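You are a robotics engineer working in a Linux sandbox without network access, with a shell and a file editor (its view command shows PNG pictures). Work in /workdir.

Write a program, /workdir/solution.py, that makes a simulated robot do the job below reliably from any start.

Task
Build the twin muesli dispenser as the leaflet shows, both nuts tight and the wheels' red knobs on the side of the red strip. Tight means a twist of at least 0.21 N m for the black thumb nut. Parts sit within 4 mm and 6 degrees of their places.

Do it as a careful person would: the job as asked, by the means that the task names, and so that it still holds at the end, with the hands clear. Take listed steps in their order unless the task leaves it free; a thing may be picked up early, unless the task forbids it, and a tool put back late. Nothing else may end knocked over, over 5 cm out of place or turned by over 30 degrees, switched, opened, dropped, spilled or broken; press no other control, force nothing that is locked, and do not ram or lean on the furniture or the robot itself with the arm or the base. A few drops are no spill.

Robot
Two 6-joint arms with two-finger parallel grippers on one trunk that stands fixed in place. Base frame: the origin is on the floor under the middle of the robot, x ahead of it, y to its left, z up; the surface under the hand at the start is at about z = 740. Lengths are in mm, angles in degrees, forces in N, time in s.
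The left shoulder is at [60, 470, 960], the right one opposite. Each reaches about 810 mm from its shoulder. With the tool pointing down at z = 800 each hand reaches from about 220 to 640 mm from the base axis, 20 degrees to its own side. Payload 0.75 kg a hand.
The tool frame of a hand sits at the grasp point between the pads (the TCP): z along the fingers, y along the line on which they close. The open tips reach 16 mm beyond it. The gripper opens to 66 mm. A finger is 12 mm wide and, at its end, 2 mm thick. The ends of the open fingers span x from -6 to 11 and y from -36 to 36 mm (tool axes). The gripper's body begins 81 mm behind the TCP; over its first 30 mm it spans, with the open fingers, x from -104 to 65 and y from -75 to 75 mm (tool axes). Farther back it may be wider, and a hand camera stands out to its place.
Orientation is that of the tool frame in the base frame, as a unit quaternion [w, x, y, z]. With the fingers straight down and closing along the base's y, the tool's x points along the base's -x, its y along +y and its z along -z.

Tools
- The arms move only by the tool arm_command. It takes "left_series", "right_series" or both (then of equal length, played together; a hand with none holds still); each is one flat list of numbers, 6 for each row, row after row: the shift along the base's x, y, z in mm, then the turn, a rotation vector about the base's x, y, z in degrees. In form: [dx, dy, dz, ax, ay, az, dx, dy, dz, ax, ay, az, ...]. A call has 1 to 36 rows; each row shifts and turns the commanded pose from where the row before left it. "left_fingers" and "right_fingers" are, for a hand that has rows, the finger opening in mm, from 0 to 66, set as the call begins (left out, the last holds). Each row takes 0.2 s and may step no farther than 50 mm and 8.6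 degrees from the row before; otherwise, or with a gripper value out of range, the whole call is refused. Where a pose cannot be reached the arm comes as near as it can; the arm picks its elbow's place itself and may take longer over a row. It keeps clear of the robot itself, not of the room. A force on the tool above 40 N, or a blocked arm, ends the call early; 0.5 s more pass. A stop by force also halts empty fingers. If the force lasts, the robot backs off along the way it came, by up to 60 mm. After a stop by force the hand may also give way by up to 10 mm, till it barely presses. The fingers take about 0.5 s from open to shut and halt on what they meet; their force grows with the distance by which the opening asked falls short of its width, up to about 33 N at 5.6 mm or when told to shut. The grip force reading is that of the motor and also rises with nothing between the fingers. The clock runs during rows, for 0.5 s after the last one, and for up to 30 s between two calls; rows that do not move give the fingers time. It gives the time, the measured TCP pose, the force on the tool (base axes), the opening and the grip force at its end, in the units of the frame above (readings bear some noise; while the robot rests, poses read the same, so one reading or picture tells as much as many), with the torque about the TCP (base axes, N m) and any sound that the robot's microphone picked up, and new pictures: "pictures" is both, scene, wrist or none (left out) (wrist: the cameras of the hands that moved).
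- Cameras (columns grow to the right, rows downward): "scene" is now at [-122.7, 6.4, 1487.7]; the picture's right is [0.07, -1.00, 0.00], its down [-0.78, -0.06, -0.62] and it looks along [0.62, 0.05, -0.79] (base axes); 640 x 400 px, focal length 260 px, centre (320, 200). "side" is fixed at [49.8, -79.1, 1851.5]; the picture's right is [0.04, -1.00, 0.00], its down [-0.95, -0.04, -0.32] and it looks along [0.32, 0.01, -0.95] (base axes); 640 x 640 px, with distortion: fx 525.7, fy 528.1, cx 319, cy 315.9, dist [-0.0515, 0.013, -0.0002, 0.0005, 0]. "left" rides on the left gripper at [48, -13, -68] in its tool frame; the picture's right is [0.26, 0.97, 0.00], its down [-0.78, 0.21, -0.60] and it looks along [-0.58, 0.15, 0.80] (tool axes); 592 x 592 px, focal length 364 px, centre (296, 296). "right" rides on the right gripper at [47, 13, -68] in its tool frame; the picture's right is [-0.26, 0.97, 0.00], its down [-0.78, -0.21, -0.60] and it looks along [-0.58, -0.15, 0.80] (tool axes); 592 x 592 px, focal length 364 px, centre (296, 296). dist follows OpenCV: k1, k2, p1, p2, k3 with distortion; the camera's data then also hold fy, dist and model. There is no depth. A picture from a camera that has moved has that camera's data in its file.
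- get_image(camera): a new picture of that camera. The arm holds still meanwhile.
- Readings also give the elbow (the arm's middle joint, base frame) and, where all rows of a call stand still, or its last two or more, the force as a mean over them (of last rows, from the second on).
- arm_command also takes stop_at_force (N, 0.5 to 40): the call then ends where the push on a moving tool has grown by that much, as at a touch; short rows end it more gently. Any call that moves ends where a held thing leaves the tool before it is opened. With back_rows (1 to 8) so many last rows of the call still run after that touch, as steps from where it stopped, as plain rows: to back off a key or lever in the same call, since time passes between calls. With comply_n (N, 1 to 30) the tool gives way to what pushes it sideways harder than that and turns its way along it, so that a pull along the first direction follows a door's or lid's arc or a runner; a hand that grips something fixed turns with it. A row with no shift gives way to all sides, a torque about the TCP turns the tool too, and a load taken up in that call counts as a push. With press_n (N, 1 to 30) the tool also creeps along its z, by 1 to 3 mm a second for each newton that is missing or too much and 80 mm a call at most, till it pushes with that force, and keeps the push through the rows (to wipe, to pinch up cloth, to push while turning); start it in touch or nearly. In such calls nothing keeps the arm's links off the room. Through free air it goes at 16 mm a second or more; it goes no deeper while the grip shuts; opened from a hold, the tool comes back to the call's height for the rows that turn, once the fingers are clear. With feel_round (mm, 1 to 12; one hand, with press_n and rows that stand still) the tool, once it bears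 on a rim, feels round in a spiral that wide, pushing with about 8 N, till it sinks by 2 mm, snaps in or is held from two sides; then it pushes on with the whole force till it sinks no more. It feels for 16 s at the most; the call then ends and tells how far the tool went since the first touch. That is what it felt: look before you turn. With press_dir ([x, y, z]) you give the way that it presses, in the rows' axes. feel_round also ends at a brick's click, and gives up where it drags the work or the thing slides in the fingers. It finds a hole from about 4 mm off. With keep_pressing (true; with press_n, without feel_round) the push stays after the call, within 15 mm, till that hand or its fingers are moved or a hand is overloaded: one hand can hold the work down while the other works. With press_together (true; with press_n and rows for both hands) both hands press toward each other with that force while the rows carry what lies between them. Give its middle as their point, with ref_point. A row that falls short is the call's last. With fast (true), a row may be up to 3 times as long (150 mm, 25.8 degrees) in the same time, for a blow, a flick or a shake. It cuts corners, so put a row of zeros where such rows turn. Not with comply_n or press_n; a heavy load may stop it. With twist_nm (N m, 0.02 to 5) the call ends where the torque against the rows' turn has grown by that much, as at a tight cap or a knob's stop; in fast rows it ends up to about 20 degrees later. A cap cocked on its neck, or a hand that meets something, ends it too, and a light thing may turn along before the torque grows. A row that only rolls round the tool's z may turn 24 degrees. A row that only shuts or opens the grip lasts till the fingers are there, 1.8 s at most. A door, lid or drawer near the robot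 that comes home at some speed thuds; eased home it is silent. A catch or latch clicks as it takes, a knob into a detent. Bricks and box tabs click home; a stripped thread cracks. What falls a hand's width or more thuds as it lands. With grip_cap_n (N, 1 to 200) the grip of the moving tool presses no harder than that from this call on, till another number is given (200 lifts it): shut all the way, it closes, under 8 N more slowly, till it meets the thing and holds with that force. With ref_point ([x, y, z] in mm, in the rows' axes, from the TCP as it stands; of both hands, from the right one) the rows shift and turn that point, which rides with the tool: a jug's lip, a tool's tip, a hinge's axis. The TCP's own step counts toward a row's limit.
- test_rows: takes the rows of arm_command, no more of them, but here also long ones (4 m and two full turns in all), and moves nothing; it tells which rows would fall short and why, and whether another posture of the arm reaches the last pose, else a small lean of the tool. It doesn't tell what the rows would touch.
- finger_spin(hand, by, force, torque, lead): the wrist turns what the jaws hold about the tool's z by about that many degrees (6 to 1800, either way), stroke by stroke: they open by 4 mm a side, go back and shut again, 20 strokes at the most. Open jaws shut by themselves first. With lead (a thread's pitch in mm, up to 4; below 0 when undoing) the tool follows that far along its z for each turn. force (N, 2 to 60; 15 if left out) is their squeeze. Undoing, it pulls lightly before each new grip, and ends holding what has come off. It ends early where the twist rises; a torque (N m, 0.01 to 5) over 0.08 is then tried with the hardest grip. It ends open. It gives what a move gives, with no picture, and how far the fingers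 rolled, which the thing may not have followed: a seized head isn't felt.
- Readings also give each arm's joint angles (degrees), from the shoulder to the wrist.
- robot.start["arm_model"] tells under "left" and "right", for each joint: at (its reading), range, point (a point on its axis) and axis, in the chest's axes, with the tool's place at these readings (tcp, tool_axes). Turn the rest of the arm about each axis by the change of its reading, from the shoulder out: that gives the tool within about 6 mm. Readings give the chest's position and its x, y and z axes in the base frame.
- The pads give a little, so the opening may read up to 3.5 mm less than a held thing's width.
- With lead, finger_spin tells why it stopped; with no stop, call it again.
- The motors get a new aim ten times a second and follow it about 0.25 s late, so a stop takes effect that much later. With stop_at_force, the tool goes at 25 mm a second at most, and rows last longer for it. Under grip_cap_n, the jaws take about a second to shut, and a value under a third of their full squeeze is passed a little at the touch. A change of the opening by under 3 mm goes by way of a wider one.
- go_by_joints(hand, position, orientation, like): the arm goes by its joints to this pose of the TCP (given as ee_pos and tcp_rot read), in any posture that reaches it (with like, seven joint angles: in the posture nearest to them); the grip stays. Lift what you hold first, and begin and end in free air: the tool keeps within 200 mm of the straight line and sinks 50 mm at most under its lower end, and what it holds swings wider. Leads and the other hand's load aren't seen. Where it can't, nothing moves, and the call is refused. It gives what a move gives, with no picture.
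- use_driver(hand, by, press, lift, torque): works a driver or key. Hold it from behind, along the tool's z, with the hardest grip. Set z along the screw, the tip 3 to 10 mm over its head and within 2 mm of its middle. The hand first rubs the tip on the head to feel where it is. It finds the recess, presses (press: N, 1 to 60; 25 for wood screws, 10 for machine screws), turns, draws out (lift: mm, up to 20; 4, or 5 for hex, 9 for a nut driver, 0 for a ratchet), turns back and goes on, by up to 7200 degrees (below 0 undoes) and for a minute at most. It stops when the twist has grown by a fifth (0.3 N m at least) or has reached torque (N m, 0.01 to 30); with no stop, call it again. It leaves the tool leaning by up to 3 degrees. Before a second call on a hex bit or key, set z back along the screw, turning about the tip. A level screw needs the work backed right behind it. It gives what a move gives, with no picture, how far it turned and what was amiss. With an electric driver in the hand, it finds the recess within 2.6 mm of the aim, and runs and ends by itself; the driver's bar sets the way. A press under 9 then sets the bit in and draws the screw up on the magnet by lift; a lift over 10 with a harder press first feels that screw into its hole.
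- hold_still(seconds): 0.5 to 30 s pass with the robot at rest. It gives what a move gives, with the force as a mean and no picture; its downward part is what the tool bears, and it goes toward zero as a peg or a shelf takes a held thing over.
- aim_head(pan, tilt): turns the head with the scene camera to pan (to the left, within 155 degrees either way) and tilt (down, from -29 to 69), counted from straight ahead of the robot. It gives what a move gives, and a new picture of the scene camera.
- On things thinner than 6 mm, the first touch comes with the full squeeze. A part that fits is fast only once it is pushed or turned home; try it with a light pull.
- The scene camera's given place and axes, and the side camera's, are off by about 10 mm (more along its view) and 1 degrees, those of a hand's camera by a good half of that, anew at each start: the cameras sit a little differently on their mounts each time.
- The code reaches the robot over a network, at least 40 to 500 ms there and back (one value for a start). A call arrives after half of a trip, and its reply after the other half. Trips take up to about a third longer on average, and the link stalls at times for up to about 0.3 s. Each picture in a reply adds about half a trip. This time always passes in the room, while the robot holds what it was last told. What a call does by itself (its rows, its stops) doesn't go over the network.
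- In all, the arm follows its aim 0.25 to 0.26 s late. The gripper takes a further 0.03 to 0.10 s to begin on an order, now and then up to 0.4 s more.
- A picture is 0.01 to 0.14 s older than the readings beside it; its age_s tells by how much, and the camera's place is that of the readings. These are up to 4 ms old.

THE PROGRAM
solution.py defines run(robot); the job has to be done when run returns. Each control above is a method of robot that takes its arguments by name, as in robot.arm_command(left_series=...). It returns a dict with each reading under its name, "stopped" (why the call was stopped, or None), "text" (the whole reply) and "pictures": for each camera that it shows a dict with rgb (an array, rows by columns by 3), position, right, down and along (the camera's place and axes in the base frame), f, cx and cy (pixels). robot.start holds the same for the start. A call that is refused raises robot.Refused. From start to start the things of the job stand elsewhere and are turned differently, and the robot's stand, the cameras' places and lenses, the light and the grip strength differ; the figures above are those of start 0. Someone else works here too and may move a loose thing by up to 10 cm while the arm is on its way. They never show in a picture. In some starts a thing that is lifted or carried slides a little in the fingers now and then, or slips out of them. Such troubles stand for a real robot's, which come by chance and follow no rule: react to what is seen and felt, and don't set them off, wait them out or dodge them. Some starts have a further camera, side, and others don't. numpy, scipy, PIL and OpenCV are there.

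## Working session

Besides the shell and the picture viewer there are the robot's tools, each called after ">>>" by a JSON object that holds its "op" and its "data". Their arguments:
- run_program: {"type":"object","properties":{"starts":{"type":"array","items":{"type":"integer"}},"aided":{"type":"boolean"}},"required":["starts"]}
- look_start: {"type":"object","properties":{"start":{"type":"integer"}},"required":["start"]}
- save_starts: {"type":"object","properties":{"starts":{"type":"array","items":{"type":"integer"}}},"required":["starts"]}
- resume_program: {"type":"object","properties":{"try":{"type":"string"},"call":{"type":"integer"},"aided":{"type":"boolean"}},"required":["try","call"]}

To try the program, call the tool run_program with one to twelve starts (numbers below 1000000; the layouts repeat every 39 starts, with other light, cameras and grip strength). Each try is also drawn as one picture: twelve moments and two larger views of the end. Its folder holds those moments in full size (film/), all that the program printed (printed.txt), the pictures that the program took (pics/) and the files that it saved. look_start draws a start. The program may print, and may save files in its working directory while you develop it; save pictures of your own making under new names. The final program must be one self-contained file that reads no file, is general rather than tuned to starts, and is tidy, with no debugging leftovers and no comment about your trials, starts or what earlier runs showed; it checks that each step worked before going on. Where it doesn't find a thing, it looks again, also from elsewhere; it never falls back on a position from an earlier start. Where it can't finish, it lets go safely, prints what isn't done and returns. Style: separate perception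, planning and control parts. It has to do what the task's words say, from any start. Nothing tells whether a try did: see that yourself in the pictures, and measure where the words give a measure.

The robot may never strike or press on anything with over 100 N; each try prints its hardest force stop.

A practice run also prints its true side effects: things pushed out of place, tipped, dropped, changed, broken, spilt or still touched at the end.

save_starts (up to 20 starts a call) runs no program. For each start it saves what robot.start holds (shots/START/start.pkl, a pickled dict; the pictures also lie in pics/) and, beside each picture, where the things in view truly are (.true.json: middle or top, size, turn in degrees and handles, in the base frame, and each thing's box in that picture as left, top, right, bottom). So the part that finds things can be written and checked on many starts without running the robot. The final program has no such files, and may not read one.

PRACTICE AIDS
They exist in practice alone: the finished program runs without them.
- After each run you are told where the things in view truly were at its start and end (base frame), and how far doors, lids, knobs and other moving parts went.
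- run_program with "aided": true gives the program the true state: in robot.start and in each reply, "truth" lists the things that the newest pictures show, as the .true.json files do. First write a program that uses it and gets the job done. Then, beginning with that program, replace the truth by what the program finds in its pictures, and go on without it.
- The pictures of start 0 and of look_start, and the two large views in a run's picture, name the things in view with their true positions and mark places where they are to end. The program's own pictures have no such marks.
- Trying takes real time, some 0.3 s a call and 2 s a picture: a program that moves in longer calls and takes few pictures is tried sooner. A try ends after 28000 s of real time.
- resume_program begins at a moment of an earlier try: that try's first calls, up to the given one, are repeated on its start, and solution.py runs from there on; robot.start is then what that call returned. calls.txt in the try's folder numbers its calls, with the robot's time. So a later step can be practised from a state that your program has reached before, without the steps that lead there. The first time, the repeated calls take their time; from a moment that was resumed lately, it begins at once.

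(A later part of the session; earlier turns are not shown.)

```bash
cd /workdir; cat src/55_planner.py; sed -n 370,440p runs/017_start17/log.txt | cut -c1-200
```

```text
# ---------------------------------------------------------------------------
# Planning: free postures and routes
# ---------------------------------------------------------------------------

def trunk_shape():
    shape = Shape()
    shape.block((-100, 177), pair(620), (770, 835), BLACK)
    for side in pair(470):
        shape.drum((100, 70), (835, 900), BLACK, frame=pose((60, side, 0)), outline=False)
    return shape.finish()


TRUNK = trunk_shape()
HOVER, LIFT, ABOVE = 55.0, 30.0, 18.0
EASY, FEASIBLE = 14.0, 40.0


def height_of(body):
    return carry(body[1], body[0].hull)[:, 2].min() - TABLE


def backed(tools, distance):
    return tools @ pose((0, 0, -distance))


def lifted(frames, height):
    return pose(height * UP) @ frames


def strain(hand, tools):
    """The cost of the posture at each tool pose; infinite where it is out of reach."""
    joints = hand.joints_for(tools)
    room = hand.linkage.room(joints)
    tilt = np.degrees(np.arccos(np.clip(-tools[..., 2, 2], -1, 1)))
    cost = (np.maximum(25 - room, 0) / 14) ** 2 + (tilt / 35) ** 2 + (joints[..., 5] / 200) ** 2
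    return np.where((room > 0) & (tilt < 75), cost + (joints[..., 3] / 90) ** 2, np.inf)


def arm_gap(hand, joints, opening, obstacles, limit, load=None):
    """How near an arm in this posture, or its load, comes to the obstacles, the table or the trunk."""
    jaws, gripper, forearm, _ = hand.bodies(joints, opening)
    bodies = [jaws, gripper, forearm] + ([(load.shape, jaws[1] @ load.local)] if load else [])
    limit = min(limit, height_of(jaws) + 12, *map(height_of, bodies[1:]))
    for body, obstacle in itertools.product(bodies, obstacles + [(TRUNK, np.eye(4))]):
        if limit > 0:
            limit = gap_between(body, obstacle, limit)
    return limit


class Site:
    """The ways to hold a part at one place, where it may have any of some poses."""

    def __init__(self, hands, grips, poses, obstacles, entry=0.0):
        self.hands, self.grips, self.obstacles, self.place = hands, grips, obstacles, poses[0, :3, 3]
        tools = np.array([lifted(poses, grip.drop if entry else 0) @ grip.tool for grip in grips])
        top = lifted(poses @ np.array([grip.tool for grip in grips])[:, None], max(entry + ABOVE, LIFT))
        self.stations = np.stack([tools, backed(tools, HOVER / 2), backed(tools, HOVER), top], 2)
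        self.strains = {hand: strain(hand, self.stations).max(-1) for hand in hands}
        self.known = {}

    def best(self, hand, g):
        """The cost and the index of the best pose for a hand with grip g; tight places cost more."""
        if (hand, g) not in self.known:
            best, strains = (np.inf, -1), self.strains[hand][g]
            for index in np.argsort(strains):
                if strains[index] < best[0]:
                    best = min(best, (strains[index] + self.tightness(hand, g, index), index))
            self.known[hand, g] = best
        return self.known[hand, g]

    def usable(self):
        return transfer(self, self) is not None

    def tightness(self, hand, g, index):
        opening, tools, gap = self.grips[g].opening, self.stations[g, index], 12.0
        if height_of((hand.jaws(opening), tools[0])) < 1:
            return np.inf
        for tool in tools:
            gap = arm_gap(hand, hand.joints_for(tool), opening, self.obstacles, gap)
            if gap < 2:
                return np.inf
        return ((12 - gap) / 6) ** 2


@dataclass
class Transfer:
    """A hand, a grip, and which of the part's poses it takes at either site."""
    cost: float
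    hand: Hand
    grip: Grip
    twin: int
    turn: int


def transfer(source, target, limit=np.inf):
    """The best way from one site to another with one grip, for less than the limit; None if there is none."""
    own, best = np.array([grip.cost for grip in source.grips]), None
    options = [(bound, hand, g) for hand in source.hands
               for g, bound in enumerate(own + source.strains[hand].min(1) + target.strains[hand].min(1))]
    for bound, hand, g in sorted(options, key=lambda option: option[0]):
        if bound >= limit:
            break
        picking, index = source.best(hand, g)
        if picking < limit and (cost := own[g] + picking + target.best(hand, g)[0]) < limit:
            limit = cost
            best = Transfer(cost, hand, source.grips[g], index, target.best(hand, g)[1])
    return best


@dataclass
class Stroke:
    """A hand, its grip on a nut, and how far it can turn the nut with that grip."""
    hand: Hand
    grip: Grip
    angle: float


class Planner:
    def __init__(self, world):
        self.world = world
        self.random = np.random.default_rng(0)

    def obstacles(self, *ignored, moved=None):
        """The shapes and poses of the things at rest, some of them perhaps at other poses."""
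        return [(thing.shape, (moved or {}).get(thing, thing.placement())) for thing in self.world.things
                if thing.located and not thing.held() and thing not in ignored]

    def gap(self, hand):
        return arm_gap(hand, hand.joints, None, self.obstacles(), 30, self.world.load(hand))

    def site(self, thing, goal=None, obstacles=None):
        """The site of a part where it is, or at a goal."""
        goal = goal or Goal(thing.placement(), thing.kind.twins)
        return Site(self.world.hands, grips_for(thing.kind), goal.placement() @ np.array(goal.turns),
                    obstacles or self.obstacles(thing), goal.entry())

    def forecast(self, agenda):
        """For each loose part, its sites on the table and in the dispenser once the earlier parts are in."""
        sites, moved = {}, {}
        for place in agenda.places:
            thing = None if place.filled() else agenda.part_for(place, moved)
            if thing:
                obstacles, goal = self.obstacles(thing, moved=moved), agenda.goal(place)
                sites[thing] = self.site(thing, None, obstacles), self.site(thing, goal, obstacles)
                moved[thing] = goal.placement()
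        return sites

    def free_spots(self, thing):
        """Places on the table, amid the things, where this one could stand clear of the others."""
        hull = ConvexHull(np.array(self.world.extent)[:, :2]).equations
        spots = np.array([(x, y, TABLE) for x in range(250, 600, 25) for y in range(-500, 501, 25)])
        spots = spots[(spots[:, :2] @ hull[:, :2].T + hull[:, 2]).max(1) < 10]
        for shape, placement in self.obstacles(thing):
            footprint = ConvexHull(carry(placement, shape.hull)[:, :2]).equations
            needed = np.ptp(thing.shape.hull, axis=0)[:2].min() / 2 + 28
            spots = spots[(spots[:, :2] @ footprint[:, :2].T + footprint[:, 2]).max(1) > needed]
        return spots

    def stops(self, thing, spots, rest):
        """Goals on the table at these spots, in this rest, that leave room all round."""
        obstacles, middle = self.obstacles(thing), carry(rest, thing.shape.middle) * (1, 1, 0)
        for spot, yaw in itertools.product(spots, np.arange(0, thing.kind.yaw_period(rest) or 1, 30)):
            placement = pose(spot, about(2, yaw)) @ pose(-middle) @ rest
            if min(gap_between((thing.shape, placement), other, 20) for other in obstacles) >= 20:
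                yield Goal(placement, thing.kind.twins)

    def handy_spots(self, thing, places, away_from=None):
        """A choice of free spots, in easy reach of the arms nearest to some places; those near the thing first."""
        shoulders = [min((hand.linkage.shoulder for hand in self.world.hands),
                         key=lambda shoulder: np.linalg.norm(shoulder - place)) for place in places]
        spots = [spot for spot in self.free_spots(thing)
                 if not away_from or np.linalg.norm(spot - away_from.centre()) > 130]
        spots.sort(key=lambda spot: np.linalg.norm(spot - thing.centre()) + sum(
            max(np.linalg.norm(spot - shoulder) - 500, 0) ** 2 / 10 for shoulder in shoulders))
        return spots[:3] + spots[3:80:8]

    def relay(self, thing, target, rest, limit=FEASIBLE, away_from=None, all_the_way=True):
        """A goal on the table, in this rest, by way of which a part gets to a site; or None.

        If it need not get all the way, it is enough that it can be picked there among the site's obstacles.
        """
        source, best = self.site(thing), None
        if not (source.usable() and target.usable()):
            return None
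        places = (source.place, target.place) if all_the_way else (source.place,)
        for goal in self.stops(thing, self.handy_spots(thing, places, away_from), rest):
            first = transfer(source, self.site(thing, goal), limit)
            stop = first and self.site(thing, goal, target.obstacles)
            onward = first and transfer(stop, target if all_the_way else stop, limit - first.cost)
            if onward:
                best, limit = goal, first.cost + onward.cost - 0.5
        return best

    def righting(self, thing):
        """A goal on the table that takes a fallen part a step nearer to standing upright, or None."""
        spots, rests = self.handy_spots(thing, [thing.centre()])[::3], thing.kind.rests
        for count, rest in enumerate(rests):
            better = [goal.local for other in rests[:count or 1] for goal in self.stops(thing, spots, other)]
            goal = better and self.relay(thing, self.site(thing, Goal(np.eye(4), better)), rest, 2 * FEASIBLE)
            if goal:
                return goal
        return None

    def blocker(self, thing):
        """A loose neighbour without which a hemmed-in part could be picked, or None."""
        if self.site(thing).usable():
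            return None
        loose = [other for other in self.world.things if other.located and other.parent is None
                 and other.kind in GRIPS and other is not thing]
        loose.sort(key=lambda other: gap_between(thing.body(), other.body(), 200))
        return next((other for other in loose[:4]
                     if self.site(thing, None, self.obstacles(thing, other)).usable()), None)

    def preparation(self, agenda, settled):
        """A part and a goal on the table for it that make a later step easier, if there is such a move."""
        sites = self.forecast(agenda)
        for thing, (source, target) in sites.items():
            if thing.stands() and (thing in settled or transfer(source, target, EASY)):
                continue
            direct = thing.stands() and transfer(source, target)
            if thing.stands():
                goal = self.relay(thing, target, thing.kind.rests[0], direct.cost if direct else 2 * FEASIBLE)
            else:
                goal = self.righting(thing)
            if goal:
                return thing, goal
            if direct:
                settled.add(thing)
            elif not source.usable():
                mover = self.blocker(thing) or thing
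                goal = self.relay(mover, sites[mover][1], mover.kind.rests[0], away_from=thing, all_the_way=False)
                if goal:
                    return mover, goal
        return None, None

    def best_turn(self, hand, grip, goal):
        """The cost and the index of the goal's best turn for the load, as it lies in the fingers now."""
        load = self.world.load(hand)
        grip = replace(grip, tool=inverse(load.local))
        poses = goal.placement() @ np.array(goal.turns)
        return Site([hand], [grip], poses, self.obstacles(), goal.entry()).best(hand, 0)

    def aside(self, hand, grip):
        """A goal on the table for the load and its best turn: upright, else in another rest, else as it hangs."""
        load, home = self.world.load(hand), hand.linkage.shoulder * (0, 0.6, 0) + (400, 0, TABLE)
        spots = sorted(self.free_spots(load), key=lambda spot: np.linalg.norm(spot - home))
        for rest in load.kind.rests + [lifted(grounded(load.shape, DOWN @ load.local[:3, :3]), 6)]:
            best, least = None, np.inf
            for count, goal in enumerate(self.stops(load, spots[::5] + spots, rest)):
                cost, index = self.best_turn(hand, grip, goal)
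                if cost < least:
                    best, least = (goal, index), cost
                if least < count / 4 or count > 400:
                    break
            if best:
                return best
        return None

    def stroke(self, nut):
        """The best way to turn a nut on its rod, if any: a long stroke with an upright hand and a bent elbow."""
        obstacles, best, merit = self.obstacles(nut, self.world.base), None, -np.inf
        turns = np.array([spun(2, -yaw) for yaw in range(0, 720, 8)])
        for (bend, worth), grip, hand in itertools.product(((25, 1.0), (0, 0.6)), TWISTING_GRIPS, self.world.hands):
            tools = nut.placement() @ turns @ grip.tool
            postures, penalty = hand.joints_for(tools), 3 * (180 - lean(grip.tool))
            free = (hand.linkage.room(postures) > 4) & (postures[:, 2] > Linkage.STRAIGHT_ELBOW + bend)
            free &= hand.linkage.room(hand.joints_for(backed(tools, HOVER / 2))) > 0
            if worth * min(4 * free.sum(), 288) - penalty <= merit:
                continue
            free[:45] = free[45:] = [ok and arm_gap(hand, joints, grip.opening, obstacles, 3) >= 3
                                     for ok, joints in zip(free[:45], postures)]
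            linked = free[:-1] & free[1:] & (np.abs(np.diff(postures, axis=0)).max(1) < 20)
            for first in range(45):
                length = np.r_[linked[first:], False].argmin()
                angle = 8 * min(length, 36)
                if angle >= 24 and worth * angle - penalty > merit:
                    start = turns[first + max(length - 36, 0) // 2] @ grip.tool
                    best, merit = Stroke(hand, replace(grip, tool=start), angle), worth * angle - penalty
        return best

    def viewpoint(self, hand, spot, tried=()):
        """The cost and posture of a look at a spot from a direction other than those tried, and the direction."""
        eye, ray = hand.camera.local[:3, 3], hand.camera.local[:3, :3] @ unit((0, -0.3, 1))
        tools = np.array([pose(spot, about(2, yaw) @ about(1, -tilt) @ DOWN) @ pose(-eye - far * ray)
                          for yaw in range(0, 360, 20) for tilt in range(-40, 21, 10) for far in (280, 340)])
        rays, postures = tools[:, :3, :3] @ ray, hand.joints_for(tools)
        costs = 0.5 * strain(hand, tools) + 8 * np.maximum(rays[:, 2] + 0.9, 0)
        costs += np.linalg.norm(postures - hand.joints, axis=1) / 150
        for direction in tried:
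            costs += 20 * np.maximum(rays @ direction - 0.8, 0)
        obstacles = self.obstacles()
        for index in np.argsort(costs)[:np.isfinite(costs).sum()]:
            if arm_gap(hand, postures[index], 66, obstacles, 35, self.world.load(hand)) >= 35:
                return costs[index], postures[index], rays[index]
        return np.inf, None, None

    def route(self, hand, end, opening):
        """Postures that lead clear of everything from the present one to the end; None if none are found."""
        start, load, obstacles = hand.joints, self.world.load(hand), self.obstacles()

        def gap(joints):
            return arm_gap(hand, joints, opening, obstacles, 22, load)

        ends = [(hand.tool(joints)[:3, 3], gap(joints) - 3) for joints in (start, end)]
        least_room = min(-8, hand.linkage.room(start) - 1)

        def free(path):
            for a, b in zip(path, path[1:]):
                count = math.ceil(np.abs((b - a) * (10, 10, 9, 4, 4, 3)).sum() / 22)
                for joints in self.random.permutation(np.linspace(a, b, count + 1)[1:]):
                    place = hand.tool(joints)[:3, 3]
                    needed = min(22, *(near + 0.15 * np.linalg.norm(place - point) for point, near in ends))
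                    if hand.linkage.room(joints) < least_room or gap(joints) < needed:
                        return False
            return True

        def raised(joints, angle):
            joints = joints + angle * np.array([0, -1, 0.2, 0, 0.8, 0])
            return np.clip(joints, hand.linkage.LOWEST, hand.linkage.HIGHEST)

        if free([start, end]):
            return [end]
        angles = sorted(itertools.product((0, 5, 10, 16, 24, 34), repeat=2), key=lambda two: 3 * max(two) + sum(two))
        for first, last in angles[1:]:
            path = [start, raised(start, first), raised(end, last), end]
            if free(path):
                return path[1:]
        for _ in range(150):
            vias = [raised(joints + self.random.normal(0, (7, 5, 12, 12, 12, 15)), self.random.uniform(0, 35))
                    for joints in (start, end)]
            if free([start, *vias, end]):
                return [*vias, end]
        return None


[354 1300s]  look r cha 0.88/337/1 yok 0.87/104/1 bas 0.88/28/0 hop 1.03/29/1  F[5. 7. 2.] op 66.1 unsure ['wheel'] 1.4s
[354 1300s] PLACED chamber  [ 0.7  0.3 -0.1 -0.2  0.1  0.3]
[354 1300s] STATE install the wheel at -50 mm along the base
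[356 1312s]  look l MISS:whe1  F[-4.  2. -1.] op 46.1 unsure ['wheel', 'wheel'] 1.5s
[356 1312s] PRINT Setback: the wheel is not where it was.
[356 1312s] STATE clear_hands
[358 1319s] GLIMPSE ['wheel [586. 398. 759.] 0', 'wheel [751. -46. 784.] 90']
[358 1319s]   TRUE [('paddle wheel', [584.0, 396.0, 758.0], 30.0, 0), ('paddle wheel', [644.0, -552.0, 758.0], -119.0, 60)]
[359 1324s]  look l bas 0.80/429/1 yok 0.86/210/2 cha 0.89/335/1 hop 0.98/265/1  F[ 3. -4.  0.] op 66.1 unsure ['wheel', 'wheel'] 1.3s
[361 1335s]  look r bas 0.71/408/1 yok 0.83/217/1 cha 0.90/343/1 hop 0.98/253/0 whe 0.82/95/1  F[5. 5. 1.] op 66.1 unsure ['wheel'] 1.5s
[363 1344s]  look l hop 0.78/425/2 whe 0.85/174/2  F[-6.  1. -3.] op 66.1 unsure ['wheel'] 3.4s
[365 1355s]  look r hop 0.82/467/9  F[-4.  0. -1.] op 66.1 unsure ['wheel'] 0.4s
[366 1358s]  look r hop 0.86/448/1 lid 0.94/92/1  F[1. 1. 1.] op 66.1 unsure ['wheel'] 3.6s
[367 1364s]  look r hop 0.89/383/1 lid 0.93/171/3  F[ 2.  1. -1.] op 66.1 unsure ['wheel'] 4.3s
[368 1372s]  look r bas 0.78/452/2 yok 0.84/197/2 cha 0.86/262/0 hop 0.98/172/0 lid 0.87/99/1 whe 0.80/65/0  F[-0.  0. -1.] op 66.1 unsure ['wheel'] 1.0s
[369 1376s]  look r bas 0.76/285/1 yok 0.79/104/1 pil 0.89/33/1  F[2. 2. 0.] op 66.1 unsure ['wheel'] 3.5s
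[371 1388s]  look l bas 0.74/194/1 yok 0.80/150/1 cha 0.75/224/6  F[-1.  0. -1.] op 66.1 unsure ['wheel'] 1.3s
[372 1392s]  look l bas 0.87/436/1 yok 0.85/154/3 cha 0.87/300/0 hop 0.88/70/1 lid 0.78/59/0  F[-2.  2. -2.] op 66.1 unsure ['wheel'] 1.0s
[373 1397s]  look l hop 0.83/325/1 lid 0.91/156/0 whe 0.81/121/0 bas 0.78/48/0 pil 0.95/23/1 yok 0.89/25/1  F[ 0.  0. -1.] op 66.1 unsure ['wheel'] 1.3s
[374 1401s]  look l hop 0.80/419/2 lid 0.90/174/0 whe 0.81/142/0 bas 0.75/56/0  F[ 1. -0. -0.] op 66.1 unsure ['wheel'] 0.6s
[374 1401s] PREPARE None 2s
[374 1401s] STATE install the wheel at -50 mm along the base
[375 1410s]  look l whe 0.75/135/1 hop 0.69/61/0  F[-5.  2. -1.] op 45.9 unsure ['wheel'] 0.6s
[375 1410s] PICK wheel left [584.6 398.  758.6] lean 60 tilt 18 drop 0 q [-19.1  46.9  64.7  18.5  67.7  32.1]
[376 1413s]  look l whe 0.77/121/1 hop 1.13/24/1  togo[  5.    8.  -25.2  -0.   -0.3   0.1] F[ 3. -1. -2.] op 45.9 unsure ['wheel'] 0.5s
[377 1415s]  look l whe 0.69/117/1  togo[-2.3  0.2  0.1  0.2  0.3  0. ] F[ 5. -1. -1.] op 45.9 unsure ['wheel'] 0.4s
[378 1418s]  look l whe 0.72/109/1  togo[ 1.2 -0.8 -1.8  0.1 -0.  -0.1] F[-1.  0. -0.] op 45.9 unsure ['wheel'] 0.2s
[379 1419s]  look l whe 0.70/115/1  togo[-0.4  0.3  0.5  0.   0.   0.1] F[ 7. -2. -2.] op 45.9 unsure ['wheel'] 0.2s
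[381 1423s]  look l *whe 0.72/101/4 hop 1.02/47/2  inhand[ 0.8  0.2 -0.2  2.7 -0.8  0.1] F[ 8. -2. -2.] op 28.4 unsure ['wheel'] 0.8s
[382 1430s]  look l *whe 0.71/101/3 bas 0.75/170/2 yok 0.95/34/1 cha 0.79/67/1  off[-1.  -0.7 72.9  0.2 -0.2  0.1] inhand[ 0.6  0.2  0.1  2.7 -0.5  0.2] F[-2.  1. -0.] op 28.4 unsure ['wheel'] 0.9s
[383 1433s]  look l *whe 0.76/101/2 bas 0.75/171/2 yok 0.96/34/1 cha 0.74/68/0  off[ 1.   0.4 61.1 -0.  -0.2  0. ] inhand[ 0.5  0.3  0.3  2.7 -0.3  0.2] F[ 6. -5. -0.] op 28.4 unsure ['wheel'] 0.7s
[384 1437s]  look l WIDE(0.63) *whe 0.76/94/4 bas 0.75/174/1 yok 0.97/36/1 cha 0.81/55/0  off[-1.7  1.9 47.2 -4.1 -0.2  0.6] inhand[ 0.1  0.5  1.3 -1.3  0.3 -1. ] F[-3.  3. -3.] op 28.4 unsure ['wheel
[384 1437s]   PRESS wheel to 48.2  -> h 47.2 [47.1 47.4]
[385 1441s]  look l *whe 0.65/94/1 bas 0.68/100/1 cha 0.71/90/2 yok 0.98/13/0  off[ 0.2 -0.2 -0.8 -0.4 -0.1 -0.2] inhand[ 0.1  0.5  1.2 -1.5  0.1 -1. ] F[ 1. -1. -1.] op 28.4 unsure ['wheel'] 1.6s
[385 1441s]   PRESS wheel to -2.5  -> h -0.8 [-0.9 -0.7]
[387 1447s]  look l bas 0.74/155/2 yok 0.90/136/2 cha 0.80/124/0 whe 0.80/126/1  F[ 3. -4.  0.] op 46.2 unsure ['wheel'] 1.0s
[387 1447s] PLACED wheel  [  0.4  -0.   -0.6 -50.3   3.7  -0.5]
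[387 1447s] STATE install the wheel at +50 mm along the base
[387 1447s] PRINT Setback: there is no way to take the wheel to its place.
[387 1447s] STATE clear_hands
[389 1457s] GLIMPSE ['wheel [751. -45. 784.] 90']
[389 1457s]   TRUE [('paddle wheel', [467.0, 82.0, 872.0], -94.0, 9), ('paddle wheel', [644.0, -552.0, 758.0], -119.0, 60)]
[390 1462s]  look l bas 0.80/415/1 yok 0.87/190/1 cha 0.88/294/2 hop 0.98/266/1  F[ 1. -1. -0.] op 66.2 unsure ['wheel'] 1.1s
[392 1472s]  look r bas 0.70/401/1 yok 0.85/187/0 cha 0.90/341/0 hop 0.97/262/0  F[6. 7. 2.] op 66.1 unsure ['wheel'] 2.0s
[394 1482s]  look l hop 0.78/423/1  F[-4. -0. -2.] op 66.2 unsure ['wheel'] 2.3s
[396 1492s]  look r hop 0.83/468/6  F[2. 0. 1.] op 66.1 unsure ['wheel'] 0.3s
[397 1494s]  look r hop 0.87/449/2 lid 0.95/90/1  F[5. 2. 2.] op 66.1 unsure ['wheel'] 3.5s
[398 1501s]  look r hop 0.89/383/1 lid 0.93/171/3  F[ 3.  2. -1.] op 66.1 unsure ['wheel'] 4.3s
[399 1508s]  look r bas 0.81/449/2 yok 0.86/185/1 cha 0.87/262/0 hop 0.98/190/0 lid 0.82/100/1  F[-2. -1. -2.] op 66.1 unsure ['wheel'] 1.0s
[400 1512s]  look r bas 0.79/280/1 yok 0.80/104/0 pil 0.87/33/1  F[2. 2. 1.] op 66.1 unsure ['wheel'] 3.6s
[402 1524s]  look l bas 0.71/155/1 yok 0.88/143/2 cha 0.71/201/1  F[ 3. -2.  1.] op 66.2 unsure ['wheel'] 1.4s
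[403 1529s]  look l bas 0.87/433/0 yok 0.85/135/2 cha 0.88/301/0 lid 0.81/64/0 hop 0.82/59/0  F[-1.  2. -2.] op 66.2 unsure ['wheel'] 1.1s
[404 1534s]  look l hop 0.85/320/1 lid 0.90/154/0 bas 0.81/49/0 yok 0.91/27/1 pil 0.95/24/1  F[-4.  1. -2.] op 66.2 unsure ['wheel'] 0.9s
[405 1537s]  look l hop 0.80/419/1 lid 0.90/174/0 bas 0.77/56/0  F[0. 1. 1.] op 66.2 unsure ['wheel'] 0.8s
[407 1546s]  look r bas 0.81/387/1 yok 0.80/183/0 cha 0.92/261/0 hop 0.96/222/0 MISS:whe1  F[-4. -6. -5.] op 66.1  1.2s
[409 1556s]  look l bas 0.74/245/1 yok 0.89/134/0 cha 0.93/237/1 hop 0.98/243/0  F[ 1. -0. -1.] op 66.2  1.5s
[409 1556s] PREPARE None 0s
[409 1556s] STATE install the wheel at +50 mm along the base
[409 1556s] PRINT Setback: no loose wheel is in sight.
[409 1556s] STATE clear_hands
[411 1564s] GLIMPSE ['wheel [751. -45. 784.] 90']
[411 1564s]   TRUE [('paddle wheel', [467.0, 82.0, 872.0], -94.0, 9), ('paddle wheel', [644.0, -552.0, 758.0], -119.0, 60)]
[412 1569s]  look l bas 0.80/424/1 yok 0.86/190/1 cha 0.89/292/1 hop 0.98/265/0  F[ 3. -3.  0.] op 66.2 unsure ['wheel'] 1.2s
[414 1579s]  look r bas 0.71/398/1 yok 0.84/187/0 cha 0.90/340/0 hop 1.00/262/0  F[-1. -0. -1.] op 66.1 unsure ['wheel'] 0.8s
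[416 1588s]  look l hop 0.78/423/2  F[ 2. -0. -0.] op 66.2 unsure ['wheel'] 3.0s
[418 1598s]  look r hop 0.84/469/4  F[ 2.  0. -1.] op 66.1 unsure ['wheel'] 0.3s
[419 1601s]  look r hop 0.86/449/2 lid 0.94/93/0  F[4. 1. 0.] op 66.1 unsure ['wheel'] 3.7s
[420 1607s]  look r hop 0.89/383/0 lid 0.93/171/2  F[2. 1. 0.] op 66.1 unsure ['wheel'] 4.2s
[421 1615s]  look r bas 0.81/450/1 yok 0.85/183/1 cha 0.88/262/0 hop 0.99/194/0 lid 0.83/100/1  F[-1. -2. -2.] op 66.1 unsure ['wheel'] 1.2s
[422 1619s]  look r bas 0.78/285/1 yok 0.81/106/0 pil 0.89/33/0  F[5. 3. 2.] op 66.1 unsure ['wheel'] 3.5s
[424 1631s]  look l bas 0.73/157/1 yok 0.88/146/1 cha 0.74/208/2  F[ 3. -2.  1.] op 66.2 unsure ['wheel'] 1.3s
```

View /workdir/runs/017_start17/film.png

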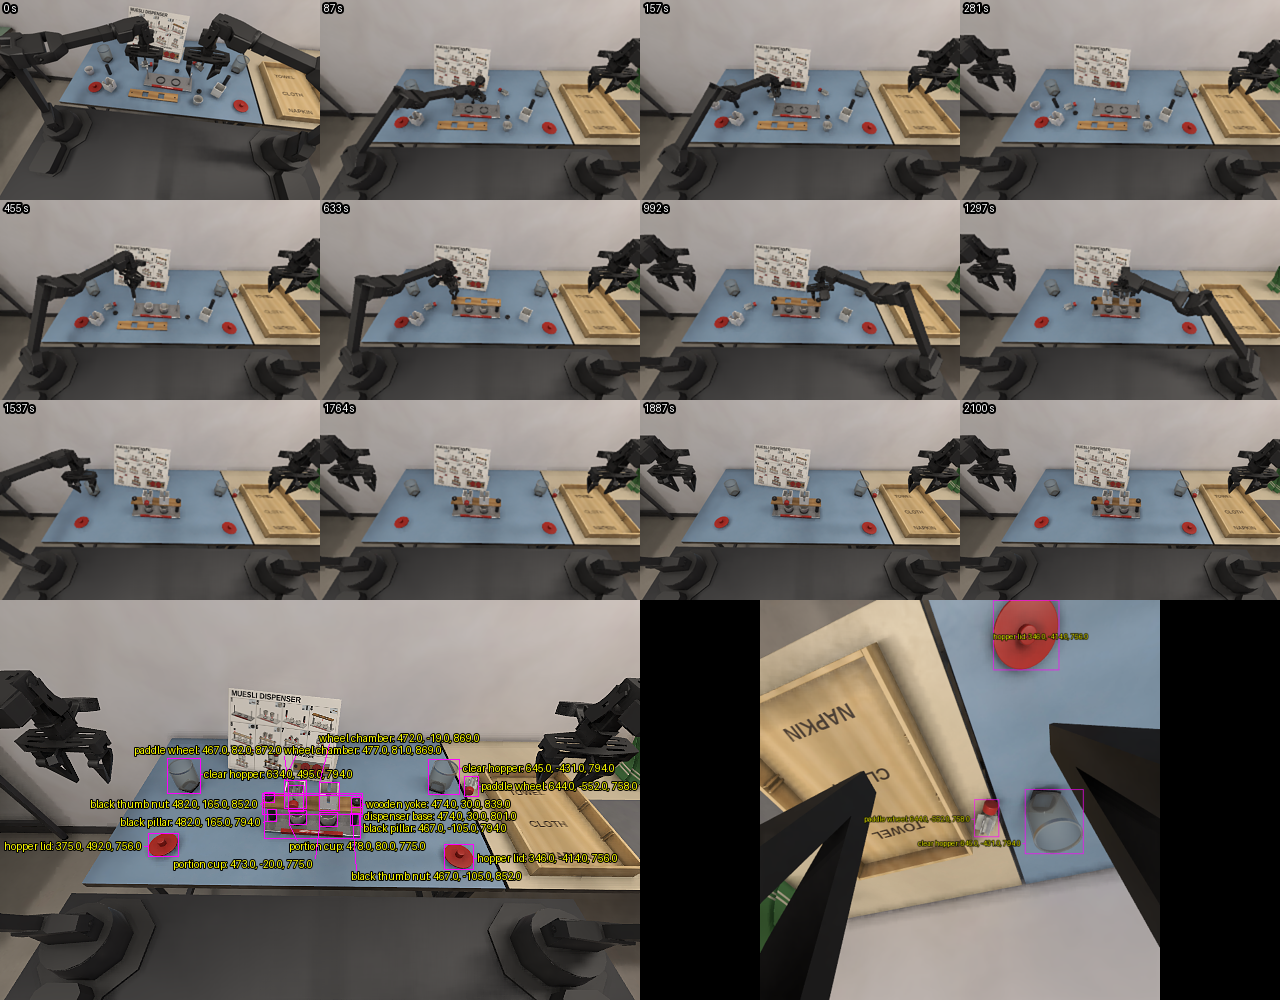

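```bash
cd /workdir; cat src/32_survey.py src/27_kinds.py; cat dev/replay.py
```

```text
# ---------------------------------------------------------------------------
# Perception: finding things on the mat by their colours
# ---------------------------------------------------------------------------

# For each material: the logarithms of its lightness, blueness and redness beside the mat's, then their spreads.
TINTS = np.array([
    [-0.05, 0.0, 0.0, 0.25, 0.045, 0.04],
    [0.03, -0.31, 0.0, 0.32, 0.065, 0.04],
    [-1.2, -0.17, 0.0, 0.38, 0.18, 0.06],
    [-0.5, -1.25, 0.45, 0.40, 0.35, 0.18],
    [-0.15, -0.88, -0.04, 0.35, 0.16, 0.06],
    [-0.08, -0.31, 0.0, 0.30, 0.06, 0.04],
    [-0.15, -0.16, 0.0, 0.22, 0.055, 0.04],
])


@dataclass
class Find:
    kind: Kind
    placement: np.ndarray
    gain: float = 0.0
    quality: float = 0.0


class Survey:
    """Explains a picture's colours as things that rest on the mat. Poses are in the robot's frame."""

    def __init__(self, view, camera):
        self.view, self.camera = view, camera
        self.step = max(1, round(2.2 * view.focal / (camera[2, 3] - TABLE)))
        size = view.size // self.step
        width, height = size * self.step
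        rgb, hidden = (cv2.resize(image[:height, :width], size, interpolation=cv2.INTER_AREA)
                       for image in (view.rgb, view.hidden.astype(np.float32)))
        cells = np.moveaxis(np.indices(size[::-1])[::-1], 0, -1)
        self.rays = view.rays(self.pixel(cells.reshape(-1, 2))).reshape(*size[::-1], 3) @ camera[:3, :3].T
        self.fits = self.material_fits(rgb, (hidden == 0) & (self.rays[..., 2] < -0.2))
        self.explained = self.fits[MAT].copy()
        self.depth = np.full(size[::-1], np.inf)

    def pixel(self, cells):
        return (cells + 0.5) * self.step - 0.5

    def cell(self, points):
        return (self.view.project(carry(inverse(self.camera), points)) + 0.5) / self.step - 0.5

    def point_at(self, cell, height):
        ray = self.camera[:3, :3] @ self.view.rays(self.pixel(np.array([cell])))[0]
        return self.camera[:3, 3] + ray * (height - self.camera[2, 3]) / min(ray[2], -0.05)

    def material_fits(self, rgb, shown):
        """For each material, how well it fits each pixel; all zero off the mat."""
        r, g, b = np.moveaxis(np.log(rgb + 8), -1, 0)
        tints = np.stack([np.log(rgb.mean(-1) + 8), b - r, r - g + 0.5 * (b - r)], -1)
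        lit = shown & (tints[..., 0] > 3.7)
        self.mat = np.zeros(shown.shape, np.uint8)
        if lit.sum() < 100:
            return np.zeros((len(TINTS), *shown.shape), np.float32)
        blue = (lit & (tints[..., 1] > np.percentile(tints[lit, 1], 96) - 0.1)).astype(np.uint8)
        blue = cv2.morphologyEx(blue, cv2.MORPH_OPEN, disc(2))
        if blue.any():
            tints -= np.median(tints[blue > 0], 0)
            cv2.fillConvexPoly(self.mat, cv2.convexHull(cv2.findNonZero(blue)), 1)
        self.mat = cv2.erode(self.mat, disc(1)) * shown
        distances = (((tints - TINTS[:, None, None, :3]) / TINTS[:, None, None, 3:]) ** 2).sum(-1)
        return (np.log(np.exp(-distances / 2) + 0.02) * self.mat).astype(np.float32)

    def render(self, shape, placement):
        """The part of the picture that a thing covers, with the depths and materials there; or None."""
        corners = self.cell(carry(placement, shape.hull))
        low = np.maximum(np.floor(corners.min(0)), 0).astype(int)
        high = np.minimum(np.ceil(corners.max(0)) + 1, self.depth.shape[::-1]).astype(int)
        if np.any(high <= low):
            return None
        window = slice(low[1], high[1]), slice(low[0], high[0])
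        rays = self.rays[window]
        depth, material = shape.cast(carry(inverse(placement), self.camera[:3, 3]),
                                     rays.reshape(-1, 3) @ placement[:3, :3], tinted=True)
        return window, depth.reshape(rays.shape[:2]), material.reshape(rays.shape[:2])

    def changes(self, shape, placement):
        """The pixels at which a thing would show, its depth there and how well it would fit them."""
        drawn = self.render(shape, placement)
        if drawn is None:
            return (np.zeros(0, int),) * 2, np.zeros(0), np.zeros(0), 0
        window, depth, material = drawn
        shows = (depth < self.depth[window]) & ((material != CLEAR) | np.isinf(self.depth[window]))
        rows, columns = np.nonzero(shows & (self.mat[window] > 0))
        where = rows + window[0].start, columns + window[1].start
        material = material[rows, columns]
        depth = np.where(material == CLEAR, 1e6, depth[rows, columns])
        return where, depth, self.fits[(material, *where)], np.isfinite(drawn[1]).sum()

    def explain(self, shape, placement):
        where, depth, fits, _ = self.changes(shape, placement)
        self.depth[where], self.explained[where] = depth, np.maximum(fits, -0.5)

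    def weigh(self, find):
        where, _, fits, area = self.changes(find.kind.shape, find.placement)
        find.gain = float((fits - self.explained[where]).sum())
        find.quality = find.gain / max(len(fits), 0.4 * area, 8)
        return find

    def slide(self, kind, placement, reach):
        """Shifts a thing over the table, within the reach in cells, to where it explains the most."""
        drawn = self.render(kind.shape, placement)
        if drawn is None:
            return Find(kind, placement, -np.inf)
        (rows, columns), depth, material = drawn
        height, width = self.depth.shape
        around = np.ix_(np.clip(np.arange(rows.start - reach, rows.stop + reach), 0, height - 1),
                        np.clip(np.arange(columns.start - reach, columns.stop + reach), 0, width - 1))
        middle = carry(placement, kind.shape.middle)
        free = self.depth[around] > np.linalg.norm(middle - self.camera[:3, 3])
        gains = np.zeros((2 * reach + 1,) * 2, np.float32)
        for m in np.unique(material[np.isfinite(depth)]):
            evidence = (self.fits[m][around] - self.explained[around]) * free
            gains += cv2.matchTemplate(evidence, (material == m).astype(np.float32), cv2.TM_CCORR)
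        _, gain, _, peak = cv2.minMaxLoc(gains)
        moved = self.point_at(self.cell(middle) + peak - reach, middle[2])
        return Find(kind, shifted(placement, moved - middle), gain)

    def seeds(self, kind, count):
        """Cells amid unexplained patches of the kind's material."""
        evidence = np.maximum(self.fits[kind.material] - self.explained, 0)
        width = 0.25 * np.median(np.ptp(kind.shape.hull, axis=0)) / 3.0
        smooth = cv2.GaussianBlur(evidence, (0, 0), max(width, 1.5))
        rows, columns = np.nonzero((smooth == cv2.dilate(smooth, disc(int(width) + 3))) & (smooth > 0.6))
        order = np.argsort(-smooth[rows, columns])[:count]
        return np.c_[columns, rows][order]

    def turned(self, find, yaws, reach):
        """The best of a find's poses after some turns about its middle, each with a slide by a share of its size."""
        middle = pose(carry(find.placement, find.kind.shape.middle))
        distance = np.linalg.norm((middle - self.camera)[:3, 3])
        cells = int(reach * find.kind.shape.radius * self.view.focal / self.step / distance) + 2
        poses = [middle @ spun(2, yaw) @ inverse(middle) @ find.placement for yaw in yaws]
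        return max((self.slide(find.kind, placement, cells) for placement in poses), key=lambda found: found.gain)

    def fit(self, kind, rest, cell):
        """The best pose of a resting thing that covers this cell."""
        middle = carry(rest, kind.shape.middle)
        find = Find(kind, pose(self.point_at(cell, TABLE + middle[2]) - middle) @ rest)
        period, step = kind.yaw_period(rest), min(30.0, 1800 / kind.shape.radius)
        find = self.turned(find, [0] if kind is LEAFLET else np.arange(0, period or 1, step), 0.7)
        return self.weigh(self.turned(find, [0], 0.2))

    def polish(self, find):
        period, step = find.kind.yaw_period(find.placement), min(30.0, 1800 / find.kind.shape.radius)
        for change in (step, step, step / 2, step / 4, step / 8) if period else (0,):
            find = self.turned(find, {-change, 0, change}, 0.2)
        return self.weigh(find)

    def rivals(self, find):
        """The same thing in its other rests, where these explain nearly as much."""
        cell = self.cell(carry(find.placement, find.kind.shape.middle))
        rivals = [self.polish(self.fit(find.kind, rest, cell)) for rest in find.kind.rests
                  if not np.allclose(rest[2, :3], find.placement[2, :3])]
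        return [rival for rival in rivals if rival.gain > 0.6 * find.gain]

    def search(self, wanted, fallen, accept):
        """Offers things of the wanted kinds, which are listed once for each; the large ones first.

        A kind that may have fallen is offered in each of its rests. The pose that is taken comes back, or None.
        """
        wanted = list(wanted)
        for group in [LEAFLET], [BASE], [YOKE], KINDS[3:], KINDS[3:]:
            offers = [self.fit(kind, rest, cell) for kind in group if kind in wanted
                      for cell in self.seeds(kind, 3 if kind.count == 1 else 10)
                      for rest in kind.rests[:None if kind in fallen else 1]]
            while offers := [o for o in map(self.weigh, offers) if o.kind in wanted and o.quality > 0.8]:
                offers.sort(key=lambda offer: offer.gain * offer.quality)
                best = self.polish(offers.pop())
                taken = accept([best] + (self.rivals(best) if best.kind in fallen else []))
                if taken is not None:
                    wanted.remove(best.kind)
                    self.explain(best.kind.shape, taken)


# ---------------------------------------------------------------------------
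# The kinds of things
# ---------------------------------------------------------------------------

def grounded(shape, rotation):
    """The pose, so turned, in which a shape just touches the plane z = 0."""
    return pose((0, 0, -(shape.hull @ rotation[2]).min()), rotation)


class Kind:
    """A kind of thing. It looks the same when turned by the period about its axis; a round one has period 0.

    The tumbles are the turns that take it from its usual rest on the table to its other ones.
    """

    def __init__(self, name, shape, material, count, period, axis=2, tumbles=(), flip=None, clarity=1.0):
        self.name, self.shape, self.material, self.count = name, shape, material, count
        self.period, self.axis, self.clarity = period, axis, clarity
        self.rests = [grounded(shape, about(*tumble)) for tumble in ((0, 0), *tumbles)]
        self.twins = [spun(axis, angle) for angle in np.arange(0, 360, period or 10)]
        if flip is not None:
            self.twins += [flip @ twin for twin in self.twins]

    def yaw_period(self, rest):
        """The same period for turns on the table."""
        return self.period if abs(rest[2, self.axis]) > 0.99 else 360


LEAFLET = Kind("leaflet", leaflet_shape(), WHITE, 1, 360)
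BASE = Kind("base", base_shape(), STEEL, 1, 360)
CUP = Kind("cup", cup_shape(), WHITE, 2, 0, tumbles=[(0, 83), (0, 180)])
PILLAR = Kind("pillar", pillar_shape(), BLACK, 2, 0, tumbles=[(0, 90)], flip=pose((0, 0, 80), about(0, 180)))
YOKE = Kind("yoke", yoke_shape(), WOOD, 1, 180)
NUT = Kind("nut", nut_shape(), BLACK, 2, 0, tumbles=[(0, 90), (0, 180)])
CHAMBER = Kind("chamber", chamber_shape(), WHITE, 2, 180, tumbles=[(0, 90), (1, 90), (0, 180)])
WHEEL = Kind("wheel", wheel_shape(), WHITE, 2, 60, axis=1, tumbles=[(0, 90)])
HOPPER = Kind("hopper", hopper_shape(), CLEAR, 2, 90, tumbles=[(0, 90), (0, 180)], clarity=0.8)
LID = Kind("lid", lid_shape(), RED, 2, 0, tumbles=[(0, 148), (0, 180)])
KINDS = [LEAFLET, BASE, YOKE, CUP, PILLAR, NUT, CHAMBER, WHEEL, HOPPER, LID]


import sys,re,json,glob,os,pickle,functools
import lib
from lib import *
_src=open('/workdir/dev/hooks.py').read()
_ns=vars(lib); exec('import pickle,io,zlib\n'+_src[_src.index('def _ids():'):_src.index('def _overlay')],_ns)
np.set_printoptions(linewidth=200,suppress=True,precision=2)
NAMES={'dispenser base':BASE,'wooden yoke':YOKE,'portion cup':CUP,'black pillar':PILLAR,'wheel chamber':CHAMBER,'paddle wheel':WHEEL,'clear hopper':HOPPER,'hopper lid':LID,'black thumb nut':NUT}
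def state(run,n): return _ns['_load'](open(f'/workdir/runs/{run}/state{n:03d}.bin','rb').read(),None)
@functools.cache
def loglines(run):
    out=[]
    for l in open(f'/workdir/runs/{run}/log.txt'):
        m=re.match(r'\[(\d+) ',l)
        if m: out.append((int(m.group(1)),l))
    return out
@functools.cache
def small(f): return cv2.resize(cv2.imread(f),(148,148),interpolation=cv2.INTER_AREA)
def picture(run,n):
    l=[l for k,l in loglines(run) if k==n and ' look ' in l][0]; name='left' if ' look l' in l else 'right'
    op=float(re.search(r' op (\S+)',l).group(1))
    o=cv2.resize(cv2.imread(f'/workdir/runs/{run}/o{n:03d}.jpg'),(148,148),interpolation=cv2.INTER_AREA).astype(float)
    fs=[f for f in glob.glob(f'/workdir/runs/{run}/pics/*_{name}.png') if n-3<=int(os.path.basename(f)[:3])<=n*1.15+22]
    f=min(fs,key=lambda f:np.abs(small(f)-o).mean())
    p=json.load(open(f[:-3]+'json')); p['rgb']=cv2.imread(f)[...,::-1].copy()
    return name,p,op
def put(W,name,p,op):
    h=[h for h in W.hands if h.name==name][0]
    steps=[step_between(h.mounts[0],m) for m in h.mounts]
    h.joints=h.linkage.joints(stated_pose(p)@inverse(nudged(h.mounts[0],np.mean(steps,0)))); h.opening=op
    return h
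def firsts(run):
    "state call, kind name, call of the first look after it"
    L=loglines(run)
    for i,(n,l) in enumerate(L):
        if 'STATE install' in l:
            k=[m for m,x in L[i:] if ' look ' in x][0]; kind=l.split('the ')[1].split()[0]
            yield n,kind,k,float(l.split(' at ')[1].split()[0])
```

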